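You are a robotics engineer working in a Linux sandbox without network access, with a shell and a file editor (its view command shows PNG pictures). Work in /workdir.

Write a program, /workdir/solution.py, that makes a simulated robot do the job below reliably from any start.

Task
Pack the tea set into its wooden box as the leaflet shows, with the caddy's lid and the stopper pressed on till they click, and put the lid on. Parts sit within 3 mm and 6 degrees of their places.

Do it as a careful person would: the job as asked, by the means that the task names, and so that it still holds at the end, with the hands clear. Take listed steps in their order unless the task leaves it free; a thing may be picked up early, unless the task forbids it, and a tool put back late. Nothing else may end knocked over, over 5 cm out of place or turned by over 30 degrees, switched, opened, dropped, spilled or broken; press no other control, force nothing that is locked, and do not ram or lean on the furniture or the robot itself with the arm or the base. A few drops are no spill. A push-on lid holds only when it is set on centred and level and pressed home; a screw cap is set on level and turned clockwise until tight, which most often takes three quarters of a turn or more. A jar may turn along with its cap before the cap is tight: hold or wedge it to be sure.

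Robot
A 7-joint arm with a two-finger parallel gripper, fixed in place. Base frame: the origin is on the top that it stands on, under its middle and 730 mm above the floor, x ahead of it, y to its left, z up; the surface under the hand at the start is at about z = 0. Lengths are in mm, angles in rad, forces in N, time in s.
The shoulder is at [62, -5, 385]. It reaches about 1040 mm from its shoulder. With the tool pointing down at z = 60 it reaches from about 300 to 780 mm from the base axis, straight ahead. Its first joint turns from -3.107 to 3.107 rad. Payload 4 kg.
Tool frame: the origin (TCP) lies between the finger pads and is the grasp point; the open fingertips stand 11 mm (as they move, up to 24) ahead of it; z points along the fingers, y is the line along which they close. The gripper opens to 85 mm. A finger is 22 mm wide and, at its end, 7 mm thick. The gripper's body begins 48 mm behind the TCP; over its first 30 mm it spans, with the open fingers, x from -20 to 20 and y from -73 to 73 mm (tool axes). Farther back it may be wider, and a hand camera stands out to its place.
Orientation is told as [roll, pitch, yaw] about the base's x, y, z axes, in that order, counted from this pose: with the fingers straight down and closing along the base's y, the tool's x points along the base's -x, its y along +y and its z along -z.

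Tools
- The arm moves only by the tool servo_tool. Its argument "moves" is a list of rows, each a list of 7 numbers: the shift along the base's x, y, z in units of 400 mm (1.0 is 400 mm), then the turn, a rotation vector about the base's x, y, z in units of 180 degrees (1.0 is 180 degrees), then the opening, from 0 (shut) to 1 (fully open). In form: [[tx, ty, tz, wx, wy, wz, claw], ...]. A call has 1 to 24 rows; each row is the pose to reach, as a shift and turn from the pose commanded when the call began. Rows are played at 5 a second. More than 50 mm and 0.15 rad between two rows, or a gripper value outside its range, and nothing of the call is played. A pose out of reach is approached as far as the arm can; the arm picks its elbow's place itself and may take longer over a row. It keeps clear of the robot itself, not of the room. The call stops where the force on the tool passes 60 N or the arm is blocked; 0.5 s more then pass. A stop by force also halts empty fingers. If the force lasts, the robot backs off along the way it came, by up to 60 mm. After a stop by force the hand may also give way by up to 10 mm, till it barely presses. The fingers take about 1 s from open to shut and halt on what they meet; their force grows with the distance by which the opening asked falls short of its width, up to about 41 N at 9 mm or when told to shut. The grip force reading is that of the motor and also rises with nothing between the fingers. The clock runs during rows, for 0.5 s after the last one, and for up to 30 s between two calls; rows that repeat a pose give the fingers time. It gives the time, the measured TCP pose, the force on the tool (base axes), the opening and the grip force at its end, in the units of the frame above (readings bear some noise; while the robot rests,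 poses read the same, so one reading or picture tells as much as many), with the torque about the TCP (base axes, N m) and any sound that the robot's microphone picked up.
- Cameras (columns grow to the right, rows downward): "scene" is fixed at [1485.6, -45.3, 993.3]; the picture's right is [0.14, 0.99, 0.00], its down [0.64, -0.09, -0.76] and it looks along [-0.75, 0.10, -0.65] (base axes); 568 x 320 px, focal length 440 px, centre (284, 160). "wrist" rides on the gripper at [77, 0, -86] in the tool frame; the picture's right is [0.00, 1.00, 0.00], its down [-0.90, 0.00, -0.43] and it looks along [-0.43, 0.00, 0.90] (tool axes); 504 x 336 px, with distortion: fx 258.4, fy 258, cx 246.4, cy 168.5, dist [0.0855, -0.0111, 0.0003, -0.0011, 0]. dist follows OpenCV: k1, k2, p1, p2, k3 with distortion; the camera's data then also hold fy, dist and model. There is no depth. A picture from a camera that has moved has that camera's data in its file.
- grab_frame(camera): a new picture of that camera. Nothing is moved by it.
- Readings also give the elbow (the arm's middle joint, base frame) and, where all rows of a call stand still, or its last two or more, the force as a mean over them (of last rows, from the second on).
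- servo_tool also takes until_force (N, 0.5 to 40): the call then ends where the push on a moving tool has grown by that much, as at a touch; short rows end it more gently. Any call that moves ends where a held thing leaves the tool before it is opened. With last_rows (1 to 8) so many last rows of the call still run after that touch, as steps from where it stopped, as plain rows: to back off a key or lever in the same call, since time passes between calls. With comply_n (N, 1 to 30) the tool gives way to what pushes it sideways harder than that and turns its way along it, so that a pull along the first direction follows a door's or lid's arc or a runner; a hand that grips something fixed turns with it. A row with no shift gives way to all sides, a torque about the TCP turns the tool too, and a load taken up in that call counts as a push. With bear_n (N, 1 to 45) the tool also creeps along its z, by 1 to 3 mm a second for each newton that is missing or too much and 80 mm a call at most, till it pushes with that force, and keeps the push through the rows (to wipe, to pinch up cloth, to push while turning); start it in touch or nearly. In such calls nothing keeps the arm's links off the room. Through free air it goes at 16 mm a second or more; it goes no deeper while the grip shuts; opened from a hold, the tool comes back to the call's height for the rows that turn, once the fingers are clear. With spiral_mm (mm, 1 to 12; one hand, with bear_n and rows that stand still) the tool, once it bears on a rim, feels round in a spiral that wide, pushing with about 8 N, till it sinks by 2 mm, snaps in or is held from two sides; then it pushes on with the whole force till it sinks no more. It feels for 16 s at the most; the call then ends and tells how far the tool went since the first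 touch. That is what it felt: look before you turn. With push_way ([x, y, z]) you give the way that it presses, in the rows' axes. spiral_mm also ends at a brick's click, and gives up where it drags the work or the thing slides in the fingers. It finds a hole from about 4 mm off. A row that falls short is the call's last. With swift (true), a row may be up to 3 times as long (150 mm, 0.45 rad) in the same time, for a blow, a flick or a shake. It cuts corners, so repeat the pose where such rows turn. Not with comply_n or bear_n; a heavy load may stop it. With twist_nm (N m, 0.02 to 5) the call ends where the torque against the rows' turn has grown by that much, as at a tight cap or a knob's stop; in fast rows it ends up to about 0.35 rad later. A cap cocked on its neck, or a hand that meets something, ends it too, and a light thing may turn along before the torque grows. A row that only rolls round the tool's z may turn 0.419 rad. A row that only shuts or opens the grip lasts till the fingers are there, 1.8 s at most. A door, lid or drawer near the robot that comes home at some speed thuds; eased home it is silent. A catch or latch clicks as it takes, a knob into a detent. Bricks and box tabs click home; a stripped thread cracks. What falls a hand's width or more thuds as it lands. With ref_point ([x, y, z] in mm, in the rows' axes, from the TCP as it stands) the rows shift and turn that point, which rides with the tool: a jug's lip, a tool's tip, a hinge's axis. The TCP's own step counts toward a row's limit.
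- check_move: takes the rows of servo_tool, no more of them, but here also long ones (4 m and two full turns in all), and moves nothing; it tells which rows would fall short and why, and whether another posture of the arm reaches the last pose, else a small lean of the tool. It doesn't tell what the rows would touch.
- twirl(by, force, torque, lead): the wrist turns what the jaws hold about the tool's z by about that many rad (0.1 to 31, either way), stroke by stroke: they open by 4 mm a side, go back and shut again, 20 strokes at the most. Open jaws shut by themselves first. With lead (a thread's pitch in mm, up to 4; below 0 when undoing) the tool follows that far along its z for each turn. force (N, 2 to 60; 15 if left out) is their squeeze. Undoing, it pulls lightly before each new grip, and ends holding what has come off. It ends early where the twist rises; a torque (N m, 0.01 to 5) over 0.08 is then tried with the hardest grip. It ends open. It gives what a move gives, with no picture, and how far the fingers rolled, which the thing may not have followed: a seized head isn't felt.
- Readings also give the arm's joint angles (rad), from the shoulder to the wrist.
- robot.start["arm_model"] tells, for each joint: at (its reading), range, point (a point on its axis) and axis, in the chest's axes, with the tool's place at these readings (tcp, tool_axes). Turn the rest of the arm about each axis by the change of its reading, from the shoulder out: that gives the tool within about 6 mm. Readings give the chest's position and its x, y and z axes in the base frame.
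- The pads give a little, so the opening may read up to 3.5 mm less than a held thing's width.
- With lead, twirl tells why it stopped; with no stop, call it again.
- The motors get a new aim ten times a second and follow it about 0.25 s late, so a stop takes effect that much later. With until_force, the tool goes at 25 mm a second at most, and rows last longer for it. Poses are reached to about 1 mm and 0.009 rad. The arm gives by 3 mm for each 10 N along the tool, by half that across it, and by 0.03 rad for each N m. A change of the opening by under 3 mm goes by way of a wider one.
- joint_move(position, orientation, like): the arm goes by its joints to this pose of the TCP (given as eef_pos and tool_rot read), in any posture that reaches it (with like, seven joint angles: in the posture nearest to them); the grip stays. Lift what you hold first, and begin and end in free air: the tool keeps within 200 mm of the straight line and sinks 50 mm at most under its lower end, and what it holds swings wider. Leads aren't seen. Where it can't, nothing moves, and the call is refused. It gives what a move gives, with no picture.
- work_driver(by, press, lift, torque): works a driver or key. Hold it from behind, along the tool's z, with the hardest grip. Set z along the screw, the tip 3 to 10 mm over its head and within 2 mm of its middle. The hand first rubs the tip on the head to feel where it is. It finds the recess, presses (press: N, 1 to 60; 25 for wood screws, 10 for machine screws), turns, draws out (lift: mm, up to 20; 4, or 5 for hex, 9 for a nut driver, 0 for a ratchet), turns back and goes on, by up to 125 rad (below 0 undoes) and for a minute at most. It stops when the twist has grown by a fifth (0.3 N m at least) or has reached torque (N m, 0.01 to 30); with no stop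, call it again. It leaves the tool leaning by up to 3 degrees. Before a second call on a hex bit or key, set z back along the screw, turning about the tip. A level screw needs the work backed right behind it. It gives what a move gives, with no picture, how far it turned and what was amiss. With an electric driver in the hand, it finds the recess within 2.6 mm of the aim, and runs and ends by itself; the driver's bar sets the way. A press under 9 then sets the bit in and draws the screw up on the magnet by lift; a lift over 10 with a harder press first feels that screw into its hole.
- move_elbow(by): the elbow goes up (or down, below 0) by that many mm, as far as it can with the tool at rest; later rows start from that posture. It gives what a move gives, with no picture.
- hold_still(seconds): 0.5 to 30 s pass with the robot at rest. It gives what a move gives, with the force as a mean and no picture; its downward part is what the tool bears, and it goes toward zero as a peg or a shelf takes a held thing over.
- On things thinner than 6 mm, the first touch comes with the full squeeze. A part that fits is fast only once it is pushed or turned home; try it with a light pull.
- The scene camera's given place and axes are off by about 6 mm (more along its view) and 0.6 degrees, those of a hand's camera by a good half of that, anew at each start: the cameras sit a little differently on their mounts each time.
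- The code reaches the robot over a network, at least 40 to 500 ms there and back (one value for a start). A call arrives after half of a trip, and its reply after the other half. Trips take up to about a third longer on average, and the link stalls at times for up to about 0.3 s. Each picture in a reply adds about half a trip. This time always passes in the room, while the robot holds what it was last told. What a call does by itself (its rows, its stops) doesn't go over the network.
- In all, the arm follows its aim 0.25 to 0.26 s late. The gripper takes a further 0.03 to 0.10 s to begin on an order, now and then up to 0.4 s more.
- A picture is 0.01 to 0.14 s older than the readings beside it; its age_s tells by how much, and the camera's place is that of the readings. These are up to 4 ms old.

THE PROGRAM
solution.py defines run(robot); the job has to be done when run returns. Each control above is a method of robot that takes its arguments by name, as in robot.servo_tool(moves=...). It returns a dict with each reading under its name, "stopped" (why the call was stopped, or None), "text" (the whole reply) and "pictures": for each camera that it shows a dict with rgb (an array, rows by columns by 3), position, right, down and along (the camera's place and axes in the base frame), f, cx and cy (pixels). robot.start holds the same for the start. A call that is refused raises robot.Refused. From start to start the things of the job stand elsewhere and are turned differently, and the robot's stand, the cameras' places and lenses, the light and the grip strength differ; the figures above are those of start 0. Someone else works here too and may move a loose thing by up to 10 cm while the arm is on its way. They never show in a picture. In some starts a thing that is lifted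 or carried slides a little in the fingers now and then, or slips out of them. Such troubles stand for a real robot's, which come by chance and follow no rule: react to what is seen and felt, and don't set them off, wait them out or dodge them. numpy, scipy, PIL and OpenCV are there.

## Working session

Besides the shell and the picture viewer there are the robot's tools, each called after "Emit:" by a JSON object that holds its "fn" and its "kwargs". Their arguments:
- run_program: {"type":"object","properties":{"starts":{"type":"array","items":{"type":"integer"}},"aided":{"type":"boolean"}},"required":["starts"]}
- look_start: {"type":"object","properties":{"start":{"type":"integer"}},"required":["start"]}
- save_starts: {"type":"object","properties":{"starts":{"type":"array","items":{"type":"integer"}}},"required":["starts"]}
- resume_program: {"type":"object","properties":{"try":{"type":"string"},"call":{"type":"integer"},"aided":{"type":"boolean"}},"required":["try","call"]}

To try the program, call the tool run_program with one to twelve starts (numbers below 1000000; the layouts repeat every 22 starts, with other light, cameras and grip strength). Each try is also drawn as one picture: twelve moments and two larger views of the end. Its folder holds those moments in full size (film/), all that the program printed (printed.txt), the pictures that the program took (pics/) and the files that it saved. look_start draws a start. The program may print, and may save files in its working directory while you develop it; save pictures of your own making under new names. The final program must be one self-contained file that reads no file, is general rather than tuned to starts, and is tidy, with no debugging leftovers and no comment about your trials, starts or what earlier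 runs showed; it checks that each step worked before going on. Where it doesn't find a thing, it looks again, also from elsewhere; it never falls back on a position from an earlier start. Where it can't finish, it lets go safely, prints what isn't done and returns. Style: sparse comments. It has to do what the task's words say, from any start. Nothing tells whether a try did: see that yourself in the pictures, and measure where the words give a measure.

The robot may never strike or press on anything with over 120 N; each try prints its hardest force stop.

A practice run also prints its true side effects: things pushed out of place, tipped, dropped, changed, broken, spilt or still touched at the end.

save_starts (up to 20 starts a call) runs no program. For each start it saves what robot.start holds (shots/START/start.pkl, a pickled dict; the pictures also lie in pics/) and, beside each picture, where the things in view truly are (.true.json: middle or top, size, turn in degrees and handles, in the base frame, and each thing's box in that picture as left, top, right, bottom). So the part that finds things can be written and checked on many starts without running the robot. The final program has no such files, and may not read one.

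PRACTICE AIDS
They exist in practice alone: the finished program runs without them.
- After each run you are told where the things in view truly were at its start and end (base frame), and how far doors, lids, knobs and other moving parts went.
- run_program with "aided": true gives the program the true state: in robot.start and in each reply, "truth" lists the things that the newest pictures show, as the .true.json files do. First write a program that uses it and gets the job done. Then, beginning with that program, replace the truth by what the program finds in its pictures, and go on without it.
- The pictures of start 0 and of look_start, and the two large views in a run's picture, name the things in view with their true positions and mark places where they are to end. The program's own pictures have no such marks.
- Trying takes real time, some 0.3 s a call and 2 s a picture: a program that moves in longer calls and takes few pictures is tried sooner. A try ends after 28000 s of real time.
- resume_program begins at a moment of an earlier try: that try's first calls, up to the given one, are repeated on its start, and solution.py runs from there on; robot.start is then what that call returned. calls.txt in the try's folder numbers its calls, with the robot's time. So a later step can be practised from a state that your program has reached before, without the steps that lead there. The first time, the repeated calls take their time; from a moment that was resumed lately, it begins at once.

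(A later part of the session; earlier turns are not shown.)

```bash
cd /workdir && cat src/f_plan.py
```

```text
# ---------------------------------------------------------------- grips and routes

class Hold:
    """Where the pads take a part: on a band of heights, no lower than floor, off its axis by offset."""

    def __init__(self, width, band, floor, tilts, liked, offset=0.0):
        self.width, self.band, self.floor, self.offset = width, band, floor, offset
        self.tilts, self.liked = np.radians(tilts), np.radians(liked)


HOLDS = {
    BOWL: Hold(4.0, (46, 62), 42, range(0, 36, 5), 10, offset=48.5),
    CADDY: Hold(52.0, (20, 31), 21, range(0, 36, 5), 15),
    CADDY_LID: Hold(52.0, (0, 12), 1.5, range(0, 36, 5), 10),
    NAPKIN: Hold(30.0, (20, 45), 26, range(15, 41, 5), 25),
    GOURD: Hold(32.0, (44, 52), 37, range(20, 46, 5), 30),
    STOPPER: Hold(19.0, (8, 20), 8.5, range(15, 46, 5), 25),
    TUBE: Hold(42.0, (20, 58), 36, range(20, 46, 5), 30),
    WHISK: Hold(18.0, (60, 85), 63, range(15, 41, 5), 25),
    INCENSE: Hold(40.0, (0, 12.5), 4.5, range(0, 36, 5), 10),
    TRAY: Hold(11.8, (3, 25), 9.5, range(0, 21, 5), 5),
    SCOOP: Hold(8.0, (0, 3), -4, range(0, 21, 5), 5),
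    LID: Hold(27.6, (13, 29), 14.5, range(0, 21, 5), 0),
}
TURNING_TILTS = np.radians([-125, -120, -115, -90, -70, -35, -30, -25, 55, 60, 65, 90, 110, 145, 150, 155])
# The hand's pose at the part and at its goal, the part's pose there, and the room beside each pad.
Grip = namedtuple("Grip", "merit start end goal gap")
NO_GRIP = Grip(-50.0, None, None, None, None)


def stance_of(pose):
    """0 for upright, 1 for lying, 2 for upside down."""
    return int(round(lean_of(pose) / (PI / 2)))


def grip_for(part, tilt, ways_up, spare):
    """The hand's pose on the part, as deep as it can be in each of the part's stances, less what is to spare."""
    hold = HOLDS[part]
    middle, floor = np.mean(hold.band), 1.5 if any(ways_up) else hold.floor
    side, depth = (grid.ravel() for grid in np.meshgrid(np.arange(-8, 8.1, 0.5), np.arange(1, 30, 0.5)))
    allowed = np.ones(len(side), bool)
    for stance in ways_up:
        height = apply(stances(part, np.eye(4))[stance][0], middle * UP)[2] if stance else middle
        slant = min(wrap(tilt + stance * PI / 2), wrap(tilt - stance * PI / 2), key=abs)
        allowed &= depth * np.cos(slant) + side * np.sin(slant) + 11 * abs(np.sin(slant)) <= height - floor - spare
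        allowed &= np.radians(-36) < slant < np.radians(66)
    along = np.linspace(*hold.band, 12)[:, None] - middle
    inside = np.minimum(11 - np.abs(side + along * np.sin(tilt)), depth + along * np.cos(tilt))
    worth = np.where(allowed, np.clip(inside, 0, 3).mean(0) + 0.002 * depth - 0.01 * np.abs(side), 0)
    best = np.argmax(worth)
    if worth[best] < 0.7:
        return None
    return shift(z=middle) @ hand(0, tilt) @ shift(-side[best], 0, depth[best] - tip_ahead(hold.width))


def dislike(start, gap, shunned):
    """The handicap of a grip for being like those that failed."""
    steps = [(step_between(start, other.start), other.gap) for other in shunned]
    return min(10, sum(7 if gap >= other_gap and step[2] > -1.5 else 2.5
                       for step, other_gap in steps if norm(step[3:]) < 0.4))


def spun(part, pose):
    """The poses that look alike, as far as the hand can make use of them."""
    if not part.spins or stance_of(pose) != 1:
        spins = np.radians(range(0, 360, 10)) if part.spins else [0.0]
        return [pose @ turn(z=spin) for spin in spins]
    level = shift(*pose[:3, 3]) @ turn(z=np.arctan2(pose[1, 2], pose[0, 2])) @ turn(y=lean_of(pose))
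    return [level @ turn(z=spin + roll) for spin in (0, PI) for roll in (0, -0.28, 0.28)]


class Scene:
    """Where the things stand, and how much room they leave."""

    def __init__(self):
        self.poses = {STAND: np.eye(4)}
        self.packed = {}

    def put(self, shape, pose):
        """Notes a pose; what is packed goes along with the box."""
        self.poses[shape] = pose
        if shape in self.packed:
            self.packed[shape] = inverse(self.poses[BOX]) @ pose
        if shape is BOX:
            self.poses.update({part: pose @ place for part, place in self.packed.items()})

    def over(self, shape, point):
        if shape not in self.poses:
            return False
        return bool((np.abs(apply(inverse(self.poses[shape]), point)[:2]) < shape.points.max(0)[:2]).all())

    def floor(self, point):
        return RED_TRAY_FLOOR * (self.over(UTENSIL_TRAY, point) or self.over(LID_TRAY, point))

    def rest(self, shape, point):
        """The height at which the thing would stand there."""
        if shape not in HOLDS:
            return 0.0
        if self.over(BOX, point):
            if shape in self.poses and norm(self.poses[shape][:2, 3] - point[:2]) < 15:
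                return self.poses[shape][2, 3]
            return Box.LEDGE + InnerTray.FLOOR if TRAY in self.packed else Box.LINING
        return self.floor(point) + SCOOP_RESTS * (shape is SCOOP and self.over(UTENSIL_TRAY, point))

    def clearance(self, points, without=(), enough=30.0):
        """The distance from the points to the nearest thing, the table and the trays' floors aside."""
        least = enough
        for shape, pose in self.poses.items():
            if shape not in without:
                local = apply(inverse(pose), points)
                local = local[block_distance(local, shape.points.min(0), shape.points.max(0)) < least]
                if len(local):
                    least = min(least, shape.distance(local).min())
        return least

    def hidden(self, points, eye, without):
        rays = points[:, None] + np.arange(6, 300, 8)[:, None] * unit(eye - points)[:, None]
        return np.any([(shape.distance(apply(inverse(pose), rays)) < 1).any(1)
                       for shape, pose in self.poses.items() if shape not in without], axis=0)

    def merit(self, pose, points, without, enough):
        """How well the hand can come straight down to this pose: its room in mm, less a little for awkwardness."""
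        reach = reach_margin(pose)
        placed = apply(pose, points)
        heights = placed[:, 2] - self.floor(pose[:3, 3])
        if reach < 2 or pose[2, 2] > -0.3 or heights.min() < 0.5 or heights[points[:, 2] < -70].min() < 17:
            return -50.0
        room = enough
        for height in (0, 12, 30, 55, 90):
            room = min(room, self.clearance(placed + height * UP, without, enough))
            if room < -3:
                break
        joints = postures(pose)[0]
        awkward = max(0, 30 - reach) / 15 + 4 * max(0, 0.5 - wrist_room(joints), cramp(joints) / 2)
        awkward += 0.2 * abs(joints[6] + joints[4])
        return min(room, 3 * room) - awkward - 2 * abs(pose[2, 1])

    def grips(self, part, goals, gap, spare, shunned):
        """For each tilt and side of the hand, the best way to take the part to one of the goals."""
        hold, source = HOLDS[part], self.poses[part]
        ways_up = {stance_of(source), stance_of(goals[0])}
        taking, leaving = hand_points(hold.width + 2 * gap), hand_points(hold.width + 5)
        if part.spins:
            sides = [shift(y=y) for y in {-hold.offset, hold.offset}]
        else:
            sides = [turn(z=spin) for spin in np.arange(0, 2 * PI, PI / 2 if part is LID else PI)]
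        for tilt in TURNING_TILTS if any(ways_up) else hold.tilts:
            grip = grip_for(part, tilt, ways_up, spare)
            for side in sides if grip is not None else ():
                starts = [pose @ side @ grip for pose in spun(part, source)]
                here = [self.merit(start, taking, (part,), 12.0) - 2 - dislike(start, gap, shunned) for start in starts]
                if max(here) > -12:
                    ends = [(pose @ side @ grip, goal) for goal in goals for pose in spun(part, goal)]
                    there = [self.merit(end, leaving, (part,), 8.0) for end, _ in ends]
                    merit = min(max(here), max(there)) + 0.1 * (max(here) + max(there))
                    merit -= 0 if any(ways_up) else 6 * abs(tilt - hold.liked)
                    yield Grip(merit, starts[np.argmax(here)], *ends[np.argmax(there)], gap)

    def choose_grip(self, part, goals, shunned=()):
        """The best grip; in tight places the fingers open less and stay higher."""
        best = NO_GRIP
        for handicap, (gap, spare) in enumerate(((7, 0), (4, 0), (4, 2.5), (3, 4), (3, 4.8), (3, 5.6))):
            for grip in self.grips(part, goals, gap, spare, shunned):
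                if grip.merit - 0.7 * handicap > best.merit:
                    best = grip._replace(merit=grip.merit - 0.7 * handicap)
            if best.merit > 0:
                break
        return best

    def open_spots(self, part):
        """The places on the utensil tray with the most room around them, within easy reach."""
        spots = apply(self.poses[UTENSIL_TRAY], block_points((-90, -120, RED_TRAY_FLOOR), (90, 80, RED_TRAY_FLOOR), 30))
        room = [self.clearance(spot + np.outer((15, 50, 100), UP), (part, UTENSIL_TRAY), 120)
                - abs(norm(spot[:2] - SHOULDER[:2]) - 520) / 4 - 5 * (45 - self.clearance(spot[None], (part,), 45))
                for spot in spots]
        return [shift(*spots[i]) for i in np.argsort(room)[-3:]]

    def handy_lies(self, part, spots):
        """Those ways for a part to lie at the spots from which the hand can best stand it up."""
        points = hand_points(HOLDS[part].width + 14)
        grips = [grip for grip in (grip_for(part, tilt, {0, 1}, 0) for tilt in TURNING_TILTS) if grip is not None]
        lies = []
        for spot in spots:
            poses = stances(part, spot)[1]
            merits = np.array([max(self.merit(other @ grip, points, (part,), 12.0)
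                                   for grip in grips for other in spun(part, pose)[::3]) for pose in poses])
            lies += zip(np.min([np.roll(merits, k) for k in (-1, 0, 1)], 0), poses)
        lies.sort(key=lambda lie: -lie[0])
        return [pose for merit, pose in lies[:12] if merit > lies[0][0] - 2]

    def vantages(self, target, distance, count, points, without, close=False, headings=range(-90, 91, 30)):
        """Poses of the hand that show the target from unlike sides, none behind another thing; close ones slant."""
        lowest, steepness, spread = (50, 0.8, 1.2) if close else (Box.RIM + 25, 1.0, 0.5)
        choices = []
        for heading in np.radians(headings):
            for tilt in (-0.2, 0.0, 0.2, 0.45, 0.8, 1.05):
                pose = aimed_at(target, distance, bearing_of(target) + heading, tilt)
                sight, joints = (pose @ MOUNT)[:3, 2], postures(pose)[0]
                if (pose[2, 3] > lowest and reach_margin(pose) > 10 and cramp(joints) < 0.2 and joints[1] > 0.2
                        and self.clearance(apply(pose, points)) > 20):
                    room = self.clearance(target - np.arange(30, distance, 6)[:, None] * sight, without, 16)
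                    awkward = 0.1 * abs(heading) + 2 * max(0, joints[0] - 1.1)
                    choices.append((pose, sight, room / 10 - 3 * abs(sight[2] + steepness) - awkward))
        if len(choices) < 2 * count and distance < 600:
            return self.vantages(target, distance + 30, count, points, without, close, headings)
        chosen = []

        def worth(choice):
            apart = [min(spread, norm(choice[1] - other[1])) for other in chosen] or [0]
            return choice[2] + 3 * min(apart) + max(apart)

        while choices and len(chosen) < count:
            chosen.append(max(choices, key=worth))
        return [pose for pose, _, _ in chosen]

    def room_along(self, path, points):
        return min(self.clearance(apply(pose, points)) for pose in path)

    def way_up(self, pose, height, points):
        """A path up to the height: straight if it can, else out from under what overhangs."""
        ways = []
        wanted = min(12.0, self.clearance(apply(pose, points))) - 1
        asides = [(0, 0)] + [(far * np.cos(a), far * np.sin(a)) for far in (40, 80) for a in np.arange(8) * PI / 4]
        for aside in asides:
            for first in (22.0, 0.0):
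                low = raised(pose, min(first, height - pose[2, 3]))
                out = shift(*aside) @ low
                path = straight(pose, low) + straight(low, out) + straight(out, raised(out, height - out[2, 3]))
                path = [within_reach(p, min(6.0, reach_margin(pose))) for p in path]
                ways.append((self.room_along(path, points), path))
                if ways[-1][0] >= (wanted if any(aside) else min(wanted, 2.0)):
                    return path
        return max(ways, key=lambda way: way[0] - 0.5 * len(way[1]))[1]

    def routes(self, start, end, joints, points):
        """Paths over everything from start to end, the shortest first."""
        first = joints[4] + joints[6] + wrap(twist_of(start) - joints[4] - joints[6])
        lasts = [last for last in twist_of(end) + 2 * PI * np.array([0, -1, 1]) if abs(last) < 3.9]
        hanging = max(pose[2, 3] - apply(pose, points)[:, 2].min() for pose in (start, end))
        lowest = max(min(start[2, 3], end[2, 3]), Box.RIM + 12 + hanging)
        for detour in (None, (False, False), (True, False), (False, True), (True, True)):
            for last in lasts:
                for height in np.arange(lowest, 520, 30):
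                    tops = [within_reach(raised(p, max(0, height - p[2, 3])), min(6.0, reach_margin(p)))
                            for p in (start, end)]
                    if self.room_along(crossing(*tops, (first, last), detour), points) < 18:
                        continue
                    up, down = (self.way_up(p, top[2, 3], points) for p, top in zip((start, end), tops))
                    across = crossing(up[-1], down[-1], (first, last), detour)
                    if self.room_along(across, points) >= 18:
                        yield up + across + down[-2::-1] + [end]
                        break

    def easiest_route(self, start, end, joints, points):
        """The route that strains the arm least beyond what its ends do, and by how much."""
        best, ends = (np.inf, None), (strain(joints), strain(postures(end)[0]))
        for path in self.routes(start, end, joints, points):
            strains = [[strain(posture) for posture in foresee(joints, path, lift)] for lift in (0.1, 1.0)]
            excess = np.max(strains - np.linspace(*ends, len(path)))
            if excess < best[0] - 0.15:
                best = excess, path
            if best[0] < 0.45:
                break
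        return best

    def joint_route(self, start, end, joints, points):
        """A path up, the postures that lead straight across by the joints, and a path down."""
        for height in np.arange(Box.RIM + 130, 520, 40):
            up, down = (self.way_up(pose, max(height, pose[2, 3]), points) for pose in (start, end))
            *_, first = foresee(joints, up, 0.0)
            *_, last = foresee(postures(end)[0], down, 1.0)
            line = np.linspace(first, last, int(np.abs(last - first).max() / 0.08) + 2)
            poses = [frames_at(posture)[7] for posture in line]
            if self.room_along(poses, points) >= 30 and min(apply(pose, points)[:, 2].min() for pose in poses) > 100:
                return up, line, down[::-1] + [end]
        raise Trouble("the arm finds no way there")
```

```bash
cd /workdir && cat src/g_look.py
```

```text
# ---------------------------------------------------------------- looking about

PATIENCE = 3000.0
STANDING = (3, 3, 0.01, 1e-3, 1e-3, 0.05)
LEANING = (4, 4, 5, 0.1, 0.1, 0.05)
# Rings of pictures round the base: how far out they aim, the hand's tilt, the camera's distance, the bearings.
SWEEPS = [[(330, 0.3, 460, range(-112, 81, 32)), (660, 0.55, 460, range(80, -101, -20))],
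          [(280, 0.5, 540, range(-96, 81, 32)), (520, 0.1, 470, range(70, -111, -20)),
           (780, 0.8, 460, range(-90, 71, 20))]]


def loosened(views, shape, pose, support, close=False):
    """The pose with its support, or one at another height or lean if the pictures clearly prefer that.

    A small part's lean shows well only in close, slanting views.
    """
    other, better = seek(views, shape, pose, (3, 3, 9, 0, 0, 0), LEANING, spacing=2.0)
    other, better = max((other, better), fit(views, shape, pose, LEANING, reaches=(8, 6, 4, 2.5, 1.5, 1.5)),
                        key=lambda result: result[1])
    log("  loosened", shape.name, pose[:3, 3], support, other[:3, 3], np.degrees(lean_of(other)), better)
    unclear = shape.radius < 40 and not close and lean_of(other) > 0.04
    return (other, better) if better > support + (0.22 if unclear else 0.12) else (pose, support)


def log(*words):
    pass


class Lookout:
    """Moves the hand about and keeps the scene up to date with what its camera sees."""

    def __init__(self, robot):
        self.arm = Arm(robot)
        self.scene = Scene()
        self.poses = self.scene.poses
        self.held = self.in_hand = self.table = None
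        self.sweeps = 0

    def overdue(self):
        return self.arm.reading["time_s"] > PATIENCE

    def load(self):
        """The points of the hand and of what it holds, in the tool frame."""
        points = hand_points(max(self.arm.width, self.arm.opening))
        return np.vstack([points, apply(self.in_hand, self.held.points)]) if self.held else points

    def rise(self, height):
        self.arm.follow(self.scene.way_up(self.arm.aim, max(height, self.arm.aim[2, 3]), self.load()), slowest=4)

    def travel(self, goal):
        arm = self.arm
        excess, path = self.scene.easiest_route(arm.aim, goal, arm.joints, self.load())
        log("route", excess, len(path or ()), arm.joints, postures(goal)[0])
        if excess < (1.1 if self.held else 0.8) and arm.can_follow(path) and arm.cruise(path):
            if self.held or strain(arm.joints) < strain(postures(goal)[0]) + 0.8:
                return
        self.travel_by_joints(goal)

    def travel_by_joints(self, goal):
        """Slower than a route, but it ends in the easiest posture, whatever the arm's is now."""
        log("by joints", self.arm.joints)
        up, line, down = self.scene.joint_route(self.arm.aim, goal, self.arm.joints, self.load())
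        self.arm.follow(up, slowest=4)
        self.arm.move_by_joints(line)
        self.arm.follow(down)

    def unfold(self):
        """Brings the arm, high over the table, into the posture that the routes count on."""
        self.rise(390)
        bearing = np.clip(bearing_of(self.arm.aim[:3, 3]), -1.3, 1.3)
        self.travel_by_joints(shift(SHOULDER[0]) @ turn(z=bearing) @ shift(500, 0, 390) @ hand(0, 0.3))

    def masked(self, view):
        return view.without([apply(view.tool @ self.in_hand, self.held.points)] if self.held else [])

    def views_from(self, poses):
        """Pictures from those of the poses that the hand gets to."""
        views = []
        for pose in poses:
            try:
                self.travel(pose)
            except Trouble:
                if self.held:
                    raise
                continue
            if not self.held and self.arm.opening < FULL_OPENING and pose[2, 3] > Box.RIM:
                self.arm.set_opening(FULL_OPENING)
            views.append(self.masked(self.arm.look()))
        if not views:
            raise Trouble("the hand gets to no place to look from")
        return views

    def views_of(self, shape, count=2, close=False):
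        pose = self.poses[shape]
        target = apply(pose, 0.6 * shape.height * UP)
        distance = 150 if close else 220 + shape.radius * 0.7
        points = self.load() if self.held else hand_points(FULL_OPENING)
        return self.views_from(self.scene.vantages(target, distance, count, points, (shape,), close))

    def survey(self):
        """Looks over the whole table for the things whose places are not known."""
        if self.overdue():
            raise Trouble("the search takes too long")
        poses = [within_reach(aimed_at(apply(shift(SHOULDER[0]) @ turn(z=bearing), np.array([out, 0, 0])),
                                       distance, bearing, tilt), 15)
                 for out, tilt, distance, bearings in SWEEPS[self.sweeps % 2] for bearing in np.radians(bearings)]
        views = self.views_from(poses)
        self.sweeps += 1
        if self.table is None:
            self.table = table_hue(views)
        for shape in MARKS:
            if shape not in self.poses:
                level = 0.0 if shape not in HOLDS else 2 + SCOOP_RESTS * (shape is SCOOP)
                pose = self.recognise(shape, views, np.array([350, 0, level]), 950)
                if pose is not None and shape is BOX and self.sweeps == 1:
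                    pose, self.arm.camera_error, _ = calibrate(views, pose)
                if pose is not None:
                    self.scene.put(shape, pose)
            if shape in self.poses and not isinstance(shape, RedTray):
                views = [view.without([apply(self.poses[shape], shape.points)]) for view in views]
        if SCOOP in self.poses and UTENSIL_TRAY in self.poses:
            if apply(inverse(self.poses[UTENSIL_TRAY]), self.poses[SCOOP][:3, 3])[1] < 0:
                self.poses[UTENSIL_TRAY] = self.poses[UTENSIL_TRAY] @ turn(z=PI)
        for part in HOLDS:
            self.lay_flat(part)

    def lay_flat(self, part):
        """Puts a part that is noted as upright at the height of what it stands on."""
        pose = self.poses.get(part)
        if pose is not None and lean_of(pose) < 0.01:
            self.poses[part] = raised(pose, self.scene.rest(part, pose[:3, 3]) - pose[2, 3])

    def recognise(self, shape, views, centre, reach, least=0.75):
        """The pose of the shape near the centre, where no other thing stands; None if it is not seen."""
        found = find(shape, views, self.table, centre, reach, self.scene.rest)
        log("  find", shape.name, [(round(m, 2), *p[:2, 3].round().tolist()) for m, p in found[:3]])
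        for merit, pose in found:
            if merit < {LEAFLET: 0.95, LID_TRAY: 0.55}.get(shape, least):
                break
            if isinstance(shape, RedTray):
                free = not self.scene.floor(pose[:3, 3]) or self.scene.over(shape, pose[:3, 3])
            else:
                core = apply(pose, shape.points * 0.5 + (0, 0, shape.height / 4))
                free = (shape is BOX or norm(pose[:2, 3] - centre[:2]) < 15
                        or self.scene.clearance(core, (shape, UTENSIL_TRAY, LID_TRAY, STAND)) > 0)
            turned = shape is BOX and self.scene.packed and abs(wrap(yaw_of(pose) - self.box_yaw())) > PI / 2
            if free and not turned:
                return pose
        return None

    def box_yaw(self):
        part, place = next(iter(self.scene.packed.items()))
        return yaw_of(self.poses[part] @ inverse(place))

    def locate(self, shape):
        """Finds the thing near where it was last or, failing that, anywhere; gives close views of it."""
        for attempt in range(7):
            if shape not in self.poses:
                self.survey()
                continue
            self.lay_flat(shape)
            last = self.poses[shape]
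            views = self.views_of(shape, 2 + attempt % 2)
            least = 0.45 if shape in HOLDS and self.scene.over(BOX, last[:3, 3]) else 0.65
            if self.track(shape, views, least=least) < least:
                centre = np.append(last[:2, 3], self.scene.rest(shape, last[:3, 3]))
                pose = self.recognise(shape, views, centre, 130 + shape.radius, 0.45 if shape.spins else 0.75)
                if pose is None:
                    del self.poses[shape]
                    continue
                self.scene.put(shape, pose)
            if norm(self.poses[shape][:2, 3] - last[:2, 3]) < 30:
                if self.sharpen(shape, views):
                    return views
                if attempt % 3 == 2:
                    del self.poses[shape]
        raise Trouble(f"the {shape.name} is nowhere to be seen")

    def sharpen(self, shape, views):
        """Works out how the thing stands; tells whether the pictures bear it out."""
        if shape not in HOLDS:
            return self.track(shape, views) > 0.4
        pose, support = fit(views, shape, self.poses[shape], STANDING)
        self.keep(views, shape, pose, "locate")
        if shape is not STOPPER:
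            pose, support = loosened(views, shape, pose, support)
        if shape.spins and (shape is STOPPER or support < 0.55):
            self.scene.put(shape, pose)
            pose, support = self.examine(shape)
        if support > 0.45:
            self.scene.put(shape, pose)
        return support > 0.45

    def examine(self, part):
        """Tells from slanting views which way up a round part is."""
        views = self.views_of(part, 3, close=True)
        point = apply(self.poses[part], part.height / 2 * UP)
        span = 0.35 * part.height
        best = [max((seek(views, part, pose, (span, span, 0, 0, 0, 0.15 * (stance_of(pose) == 1)),
                          (3, 3, 0.3, 0.01, 0.01, 0.15), shift(*point[:2]), spacing=2.5)
                     for pose in poses), key=lambda result: result[1])
                for poses in stances(part, shift(*point[:2], self.scene.rest(part, point)))]
        log("  stances", [round(b[1], 2) for b in best])
        best = [loosened(views, part, pose, support, close=True) for pose, support in best]
        best = max(best, key=lambda result: result[1] + 0.05 * (stance_of(result[0]) == 0))
        self.keep(views, part, best[0], "stance")
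        return best

    def unpacked(self, shape, view):
        """The view with what is packed in the box or the inner tray masked."""
        return view.without([apply(self.poses[part], part.points) for part in self.scene.packed
                             if shape in (BOX, TRAY) and self.poses[part][2, 3] > self.poses[shape][2, 3] + 1])

    def track(self, shape, views, span=6, least=0.4):
        """Corrects a pose that may be a little off, if the pictures bear it out; tells how well they do."""
        pose, views = self.poses[shape], [self.unpacked(shape, view) for view in views]
        new, support = seek(views, shape, pose, (span, span, 0, 0, 0, 0), STANDING)
        log("  track", shape.name, step_between(pose, new)[[0, 1, 2, 5]] * (1, 1, 1, 57.3), support)
        self.keep(views, shape, new, "track")
        if support >= least:
            self.scene.put(shape, new)
        return support

    def missing(self, views, point, without):
        """The loose things near the point that the pictures should show and do not."""
        gone = []
        for shape, pose in list(self.poses.items()):
            if shape is STAND or shape in without or shape in self.scene.packed:
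                continue
            if shape.distance(apply(inverse(pose), point)) > 170 or max(v.share(shape, pose) for v in views) < 0.35:
                continue
            pose, _ = fit(views, shape, pose, STANDING)
            borne = []
            for view in views:
                points, offsets, weights, _ = edge_evidence(view, shape, pose, 2.0)
                if len(points):
                    shown = ~self.scene.hidden(points, view.eye, (shape,))
                    borne += list(((weights > 0) & (np.abs(offsets) < 1.2))[shown])
            log("    near", shape.name, len(borne), np.mean(borne or [0]), step_between(self.poses[shape], pose)[:2])
            if len(borne) >= 30 and np.mean(borne) < 0.4:
                gone.append(shape)
            elif len(borne) >= 60 and np.mean(borne) > 0.7 and len(views) > 1 and shape.spins:
                self.scene.put(shape, pose)
        return gone

    def calibrate(self):
        """Finds how the camera sits on the hand, from the box's known shape."""
        for _ in range(3):
            views = self.locate(BOX)
            target = self.poses[BOX][:3, 3] + 70 * UP
            for headings in ((-105, -90, -75), (75, 90, 105)):
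                views += self.views_from(self.scene.vantages(target, 270, 1, self.load(), (BOX,), headings=headings))
            box, error, support = calibrate(views, self.poses[BOX])
            log("calibrated", error[:3, 3], np.degrees(rotvec(error)), support)
            if support > 0.85:
                self.scene.put(BOX, box)
                self.arm.camera_error = error
                return

    def keep(self, *what):
        pass
```

```bash
cd /workdir && cat src/h_pack.py; cat strip.py
```

```text
# ---------------------------------------------------------------- the job

# A part, the thing that it goes on, its place there, how deep it sinks in, and how far short of that it may first stop.
Step = namedtuple("Step", "part base place sinks short")


def well(part):
    return Step(part, BOX, (*Box.WELLS[part.name][:2], Box.FLOOR), Box.LINING - Box.FLOOR, 4.5)


STEPS = [well(BOWL), Step(CADDY, BOWL, (0, 0, 13), 5, 9.0), Step(CADDY_LID, CADDY, (0, 0, 34), 8, 5.0),
         well(NAPKIN), well(GOURD), Step(STOPPER, GOURD, (0, 0, 55), 8, 4.5),
         well(TUBE), Step(WHISK, TUBE, (0, 0, 4), 54, 20.0),
         Step(TRAY, BOX, (0, 0, Box.LEDGE), Box.RIM - Box.LEDGE, 8.0),
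         Step(SCOOP, TRAY, (-0.5, InnerTray.RESTS, InnerTray.NOTCH), 4, 2.6),
         Step(INCENSE, TRAY, (0, InnerTray.RING, InnerTray.FLOOR), 4, 2.0),
         Step(LID, BOX, (0, 0, Box.RIM - BoxLid.PLUG), BoxLid.PLUG, 1.8)]
STEP_OF = {step.part: step for step in STEPS}
CLICKING = (CADDY_LID, STOPPER)
# How far the large parts may shift and swivel in the fingers, in the tool's axes: the range to search, the usual size.
LARGE = {BOWL: ((8, 0, 7, 0, 0.15, 0), (3, 1, 3, 0.03, 0.05, 0.01)),
         TRAY: ((0, 0, 8, 0, 0.05, 0), (3, 1, 3, 1e-3, 0.05, 3e-4)),
         LID: ((0, 0, 8, 0, 0.05, 0.1), (1.5, 1, 3, 1e-3, 0.03, 0.05))}
LARGEST_SLIDE = 3.5
PECKS = [(far * np.cos(angle * PI / 3), far * np.sin(angle * PI / 3))
         for far, angles in ((0, (0,)), (1.4, (0, 3, 1, 4, 2, 5)), (0, (0,)), (2.8, (0.5, 3.5, 1.5)), (0, (0,)),
                             (2.8, (4.5, 2.5, 5.5)), (0, (0,)))
         for angle in angles]


class Packer(Lookout):
    def __init__(self, robot):
        super().__init__(robot)
        self.origin = self.mark = None
        self.shunned, self.vouched = [], []
        self.slides = self.attempt = 0

    def place(self, step):
        """Where the part belongs, going by the box alone."""
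        base = self.poses[BOX] if step.base is BOX else self.place(STEP_OF[step.base])
        return base @ shift(*step.place)

    def goal(self, step):
        """The part's place, drawn toward where the thing that it goes on was seen."""
        place, base = self.place(step), self.poses[step.base]
        if not step.base.spins:
            return base @ shift(*step.place)
        return shift(*0.6 * (base[:2, 3] - place[:2, 3])) @ place

    def gripping(self):
        return 0.45 * HOLDS[self.held].width < self.arm.width < HOLDS[self.held].width + 4

    def in_fingers(self, view):
        pose, support = fit([view], self.held, view.tool @ self.in_hand, (3, 1, 2, 1e-3, 1e-3, 1e-3), view.tool)
        return (inverse(view.tool) @ pose)[:3, 3], support

    def watch(self):
        """A picture, which tells how a large part sits in the fingers now and whether a small one has slid."""
        view = self.arm.look()
        if not self.gripping():
            raise Trouble(f"the {self.held.name} slipped out")
        if self.held in LARGE:
            pose, support = seek([view], self.held, view.tool @ self.in_hand, *LARGE[self.held], view.tool)
            log("  watch", step_between(view.tool @ self.in_hand, pose) * (1, 1, 1, 57.3, 57.3, 57.3), support)
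            slid = support < 0.5
            if not slid:
                self.in_hand = inverse(view.tool) @ pose
        else:
            place, support = self.in_fingers(view)
            sight = unit(apply(self.in_hand, self.held.height * 0.7 * UP) - MOUNT[:3, 3])
            drift = norm(np.cross(place - self.mark[0], sight))
            log("  watch", place - self.mark[0], drift, support, self.mark[1], self.arm.width)
            slid = (drift > 2.0 and self.slides < 2) or support < 0.55 * self.mark[1]
        self.keep([view], self.held, view.tool @ self.in_hand, "hand")
        if slid and self.slides < 4:
            self.slides += 1
            raise Trouble(f"the {self.held.name} slid in the fingers")
        return view

    def approach(self, part, grip):
        """Brings the open fingers round the part, looking at it and its neighbours on the way down."""
        arm = self.arm
        self.rise(Box.RIM + 25)
        arm.opening = HOLDS[part].width + 2 * grip.gap
        self.travel(within_reach(raised(grip.start, 80)))
        for height in (28, 0):
            view = arm.look()
            pose, support = fit([view], part, self.poses[part], STANDING)
            log("  seen", step_between(self.poses[part], pose)[:3], support)
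            self.keep([view], part, pose, "hover")
            if support < 0.35 or norm(step_between(self.poses[part], pose)[:2]) > 3.5:
                raise Trouble(f"the {part.name} is no longer where it was")
            self.check_neighbours(part, [view])
            goal = raised(grip.start, height)
            if arm.feel(goal, 10 if height else 4):
                if not height and arm.pose[2, 3] < goal[2, 3] + 1.5:
                    return
                self.shunned.append(grip)
                raise Trouble(f"the hand touched something beside the {part.name}")
            arm.settle(goal, 0.8, tries=3)

    def check_neighbours(self, part, views):
        """Looks up the things around the part that have been moved."""
        for shape in self.missing(views, self.poses[part][:3, 3], [part] + self.vouched):
            self.vouched.append(shape)
            self.locate(shape)
            raise Trouble(f"the {shape.name} had to be found anew")

    def grasp(self, part, grip):
        arm = self.arm
        if grip.merit < -9:
            raise Trouble(f"the hand has no room to take the {part.name}")
        log("grip", part.name, grip.merit, grip.gap, np.degrees([heading_of(grip.start), heading_of(grip.end), np.arccos(-grip.start[2, 2])]))
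        self.approach(part, grip)
        arm.set_opening(0)
        view = arm.look()
        pose, across = self.poses[part], view.tool[:3, 1]
        pose = shift(*across * (across @ (view.tool - grip.start)[:3, 3])) @ pose
        if part is BOWL:
            pose, _ = seek([view], part, pose, (14, 14, 0, 0, 0, 0), STANDING)
        elif not part.spins:
            pose, _ = fit([view], part, pose, STANDING)
        log("  gripped", arm.width, arm.reading["finger_force"], step_between(self.poses[part], pose)[[0, 1, 5]] * (1, 1, 57.3))
        self.keep([view], part, pose, "gripped")
        del self.poses[part]
        self.held, self.in_hand, self.origin = part, inverse(view.tool) @ pose, pose
        if not self.gripping():
            self.release(pose)
            raise Trouble(f"the fingers missed the {part.name}")
        self.mark = self.in_fingers(view)

    def pick(self, part, grip):
        self.grasp(part, grip)
        self.arm.follow([raised(self.arm.aim, 16)], slowest=4)
        self.watch()

    def hand_for(self, goal, like):
        """The hand's pose that has the held part at the goal; a round part is spun to keep the hand like that."""
        pose = goal @ inverse(self.in_hand)
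        if self.held.spins:
            towards = rotvec(inverse(goal) @ like @ self.in_hand)
            for _ in range(4):
                goal = goal @ turn(z=towards[2] if norm(towards) < 3 else 1.5)
                towards = rotvec(inverse(goal) @ like @ self.in_hand)
            pose = goal @ inverse(self.in_hand)
        return pose

    def release(self, pose):
        part, arm = self.held, self.arm
        arm.set_opening(max(arm.width, HOLDS[part].width) + 6)
        self.held = None
        self.scene.put(part, pose)
        arm.follow([raised(arm.aim, 12), within_reach(raised(arm.aim, 45), 2)], slowest=4)

    def set_down(self, goal, like):
        """Puts the held part down in the open."""
        target = self.hand_for(goal, like)
        away = step_between(self.arm.aim, target)
        if norm(away[:2]) > 8 or away[2] < -25 or norm(away[3:]) > 0.1:
            self.travel(within_reach(raised(target, 22), 2))
            self.arm.settle(raised(target, 22), 1.0, tries=2)
        self.arm.feel(raised(target, -6), 2)
        self.release(goal)

    def set_upright(self, part):
        """Turns a part up by quarter turns, putting it down on the utensil tray in between."""
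        for _ in range(5):
            stance = stance_of(self.poses[part])
            if stance == 0:
                return
            spots = self.scene.open_spots(part)
            grip = self.scene.choose_grip(part, spots, self.shunned) if stance == 1 else NO_GRIP
            if grip.merit < 1:
                lying = self.scene.choose_grip(part, self.scene.handy_lies(part, spots), self.shunned)
                grip = max(grip, lying, key=lambda grip: grip.merit)
            self.pick(part, grip)
            self.set_down(grip.goal, grip.end)
            self.locate(part)
        raise Trouble(f"the {part.name} does not stand up")

    def hover(self, step, end):
        """Takes the part over its place, which is looked at anew; gives the hand's pose at the place."""
        end, sure = inverse(self.poses[BOX]) @ end, step.part in (TRAY, LID)
        for _ in range(4):
            goal, box = self.goal(step), self.poses[BOX]
            self.travel(within_reach(raised(self.hand_for(goal, box @ end), max(Box.RIM + 25 - goal[2, 3], 40))))
            view = self.masked(self.watch())
            if sure or self.box_stays(view):
                return self.hand_for(self.goal(step), self.poses[BOX] @ end)
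            self.locate(BOX)
            sure = norm(step_between(box, self.poses[BOX])[:2]) < 2.5
        raise Trouble("the box is not where it was")

    def box_stays(self, view):
        pose, support = fit([self.unpacked(BOX, view)], BOX, self.poses[BOX], STANDING)
        log("  box", step_between(self.poses[BOX], pose)[[0, 1, 5]] * (1, 1, 57.3), support)
        self.keep([view], BOX, pose, "box")
        if support < 0.7 or norm(step_between(self.poses[BOX], pose)[:2]) > 2.5:
            return False
        self.scene.put(BOX, pose)
        return True

    def seat(self, step, target):
        """Lowers the part until it bears; where it stops on an edge, tries beside that spot.

        A part that has slid down in the fingers stops short too, but clearly below the edge.
        """
        arm, clear = self.arm, step.sinks + 9
        arm.follow([raised(target, arm.aim[2, 3] - target[2, 3])])
        if arm.feel(raised(target, clear + 3), 12):
            raise Trouble(f"the {step.part.name} met something on the way down")
        edge = 0.0
        for number, offset in enumerate(PECKS):
            if number < 2 or step.part in LARGE:
                self.watch()
                target = self.hand_for(self.goal(step), target)
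            aim = shift(*offset) @ target
            arm.settle(raised(aim, clear), 0.4, 0.005)
            if not arm.feel(raised(aim, -7), 2):
                break
            short = arm.pose[2, 3] - target[2, 3]
            log("  touch", np.round(offset, 1), step_between(target, arm.pose) * (1, 1, 1, 57.3, 57.3, 57.3), arm.clicked)
            edge = max(edge, short)
            if short < step.short or short < min(step.short + LARGEST_SLIDE, edge - 0.65 * step.sinks):
                return
            arm.follow([raised(arm.aim, max(2.0, clear - short))], slowest=4)
        raise Trouble(f"the {step.part.name} does not go into its place")

    def push(self, lowest):
        """Presses down bit by bit until a click, a firm stop or that height, then eases off."""
        arm = self.arm
        for _ in range(12):
            clicked = arm.clicked
            arm.play([raised(arm.aim, -1.5)] * 2)
            log("  push", arm.pose[2, 3] - lowest, arm.force, arm.clicked)
            if clicked or arm.force[2] > 27 or not lowest < arm.pose[2, 3] < arm.aim[2, 3] + 12:
                break
        arm.play([arm.pose] * 2)

    def press_with_tips(self, part, like):
        """Presses the released part home with the shut fingertips."""
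        arm = self.arm
        arm.set_opening(0)
        tips = apply(like, block_points((-11, -7, tip_ahead(0)), (11, 7, tip_ahead(0)), 11))
        top = apply(self.poses[part], part.height * UP)
        target = shift(*(top - tips[tips[:, 2] < tips[:, 2].min() + 1].mean(0))) @ like
        arm.settle(raised(target, 14), 1.0)
        arm.feel(raised(target, -5), 2)
        self.push(target[2, 3] - 5)
        arm.clicked |= self.attempt > 2 and abs(arm.pose[2, 3] - target[2, 3]) < 1.2
        arm.follow([raised(arm.aim, 40)], slowest=4)
        if not arm.clicked:
            raise Trouble(f"the {part.name} does not click home")

    def centre(self, step):
        """Slides the caddy by its lid to the middle of the bowl."""
        self.scene.put(step.base, self.goal(STEP_OF[step.base]))
        target = self.hand_for(self.goal(step), self.arm.aim)
        self.arm.settle(raised(target, self.arm.pose[2, 3] - target[2, 3]), 0.5)
        self.release(self.goal(step))

    def sits(self, step):
        part = step.part
        off = step_between(self.place(step), self.poses[part])
        log("placed", part.name, off * (1, 1, 1, 57.3, 57.3, 57.3), self.arm.clicked)
        return (norm(off[:2]) < (3.0 if part is SCOOP else 2.6) and abs(off[2]) < 4.2
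                and norm(off[3:5] if part.spins else off[3:]) < 0.09 and (self.arm.clicked or part not in CLICKING))

    def confirm(self, step):
        """Looks at the part in its place."""
        part = step.part
        views = self.views_of(part)
        if part is not LID and self.track(BOX, views) < 0.65:
            self.locate(BOX)
        self.scene.put(part, self.goal(step))
        support = self.track(part, views, 4)
        pose, support = loosened(views, part, self.poses[part], support)
        self.scene.put(part, pose)
        if support < 0.4 or not self.sits(step):
            raise Trouble(f"the {part.name} does not sit in its place")

    def pack(self, step):
        part, arm = step.part, self.arm
        self.check_neighbours(part, self.locate(part))
        if self.attempt and self.sits(step):
            return
        if part is CADDY_LID and arm.clicked and norm(step_between(self.place(step), self.poses[part])[:3]) < 12:
            self.grasp(part, self.scene.choose_grip(part, [self.poses[part]], self.shunned))
            self.centre(step)
            return self.confirm(step)
        self.set_upright(part)
        goal = self.goal(step)
        goals = [goal, goal @ turn(z=PI)] if part is LID else [goal]
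        grip = self.scene.choose_grip(part, goals, self.shunned)
        self.pick(part, grip)
        if grip.goal is not goal:
            self.in_hand, self.origin = self.in_hand @ turn(z=PI), self.origin @ turn(z=PI)
        target = self.hover(step, grip.end)
        self.seat(step, target)
        if part in CLICKING:
            self.push(target[2, 3] - 3)
        if part is CADDY_LID and arm.clicked:
            self.centre(step)
        else:
            self.release(self.goal(step))
        if part in CLICKING and not arm.clicked:
            self.press_with_tips(part, target)
        self.confirm(step)

    def let_go(self):
        """Puts back what the hand holds, or notes where it fell."""
        part, arm = self.held, self.arm
        if part is None:
            return
        goal = self.goal(STEP_OF[part])
        home = goal if part in CLICKING and arm.clicked else self.origin
        for _ in range(3):
            try:
                if self.held and self.gripping():
                    self.set_down(home, arm.aim if home is goal else home @ inverse(self.in_hand))
            except Trouble as trouble:
                print(f"While putting it back, {trouble}.")
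        if self.held and self.gripping():
            arm.feel(raised(arm.aim, -arm.aim[2, 3]), 8)
            self.release(arm.aim @ self.in_hand)
        if self.held:
            pose, self.held = arm.aim @ self.in_hand, None
            below = [place[2, 3] for place in (home, goal) if norm((place - pose)[:2, 3]) < 15]
            self.scene.put(part, raised(pose, (below or [self.scene.rest(part, pose[:3, 3])])[0] - pose[2, 3]))

    def run(self):
        self.unfold()
        self.survey()
        for _ in range(2):
            if not all(shape in self.poses for shape in MARKS if shape is not LID_TRAY):
                self.survey()
        self.calibrate()
        for step in STEPS:
            self.carry_out(step)

    def carry_out(self, step):
        self.shunned, self.vouched, self.slides, self.arm.clicked = [], [], 0, False
        for self.attempt in range(8):
            try:
                if self.attempt or step.part in (TRAY, LID):
                    self.locate(BOX)
                self.pack(step)
            except Trouble as trouble:
                print(f"Trying again: {trouble}.")
                self.let_go()
                if self.overdue():
                    break
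            else:
                self.scene.packed[step.part] = inverse(self.poses[BOX]) @ self.poses[step.part]
                return
        raise Trouble(f"the {step.part.name} could not be packed")


def run(robot):
    packer = Packer(robot)
    try:
        packer.run()
    except Trouble as trouble:
        print(f"Giving up: {trouble}.")
    try:
        packer.let_go()
        packer.rise(250)
    except Trouble as trouble:
        print(f"While drawing back, {trouble}.")
    left = [step.part.name for step in STEPS if step.part not in packer.scene.packed]
    print(f"Not done: {', '.join(left)}." if left else "The tea set is packed and the lid is on.")
"""Builds the final solution.py from src/, without the development hooks."""
import ast, glob, re
text = "".join(open(f).read() for f in sorted(glob.glob("/workdir/src/[a-y]_*.py")))
drop = set()
for node in ast.walk(ast.parse(text)):
    hook = (isinstance(node, ast.Expr) and isinstance(node.value, ast.Call) and ast.unparse(node.value.func) in ("log", "self.keep")
            or isinstance(node, ast.FunctionDef) and node.name in ("log", "keep"))
    if hook:
        drop |= set(range(node.lineno, node.end_lineno + 1))
text = "".join(l for i, l in enumerate(text.splitlines(True), 1) if i not in drop)
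text = re.sub(r"\n{4,}", "\n\n\n", text).rstrip() + "\n"
ast.parse(text)
open("/workdir/solution.py", "w").write(text)
print(len(text.splitlines()), "lines; longest", max(map(len, text.splitlines())))
```

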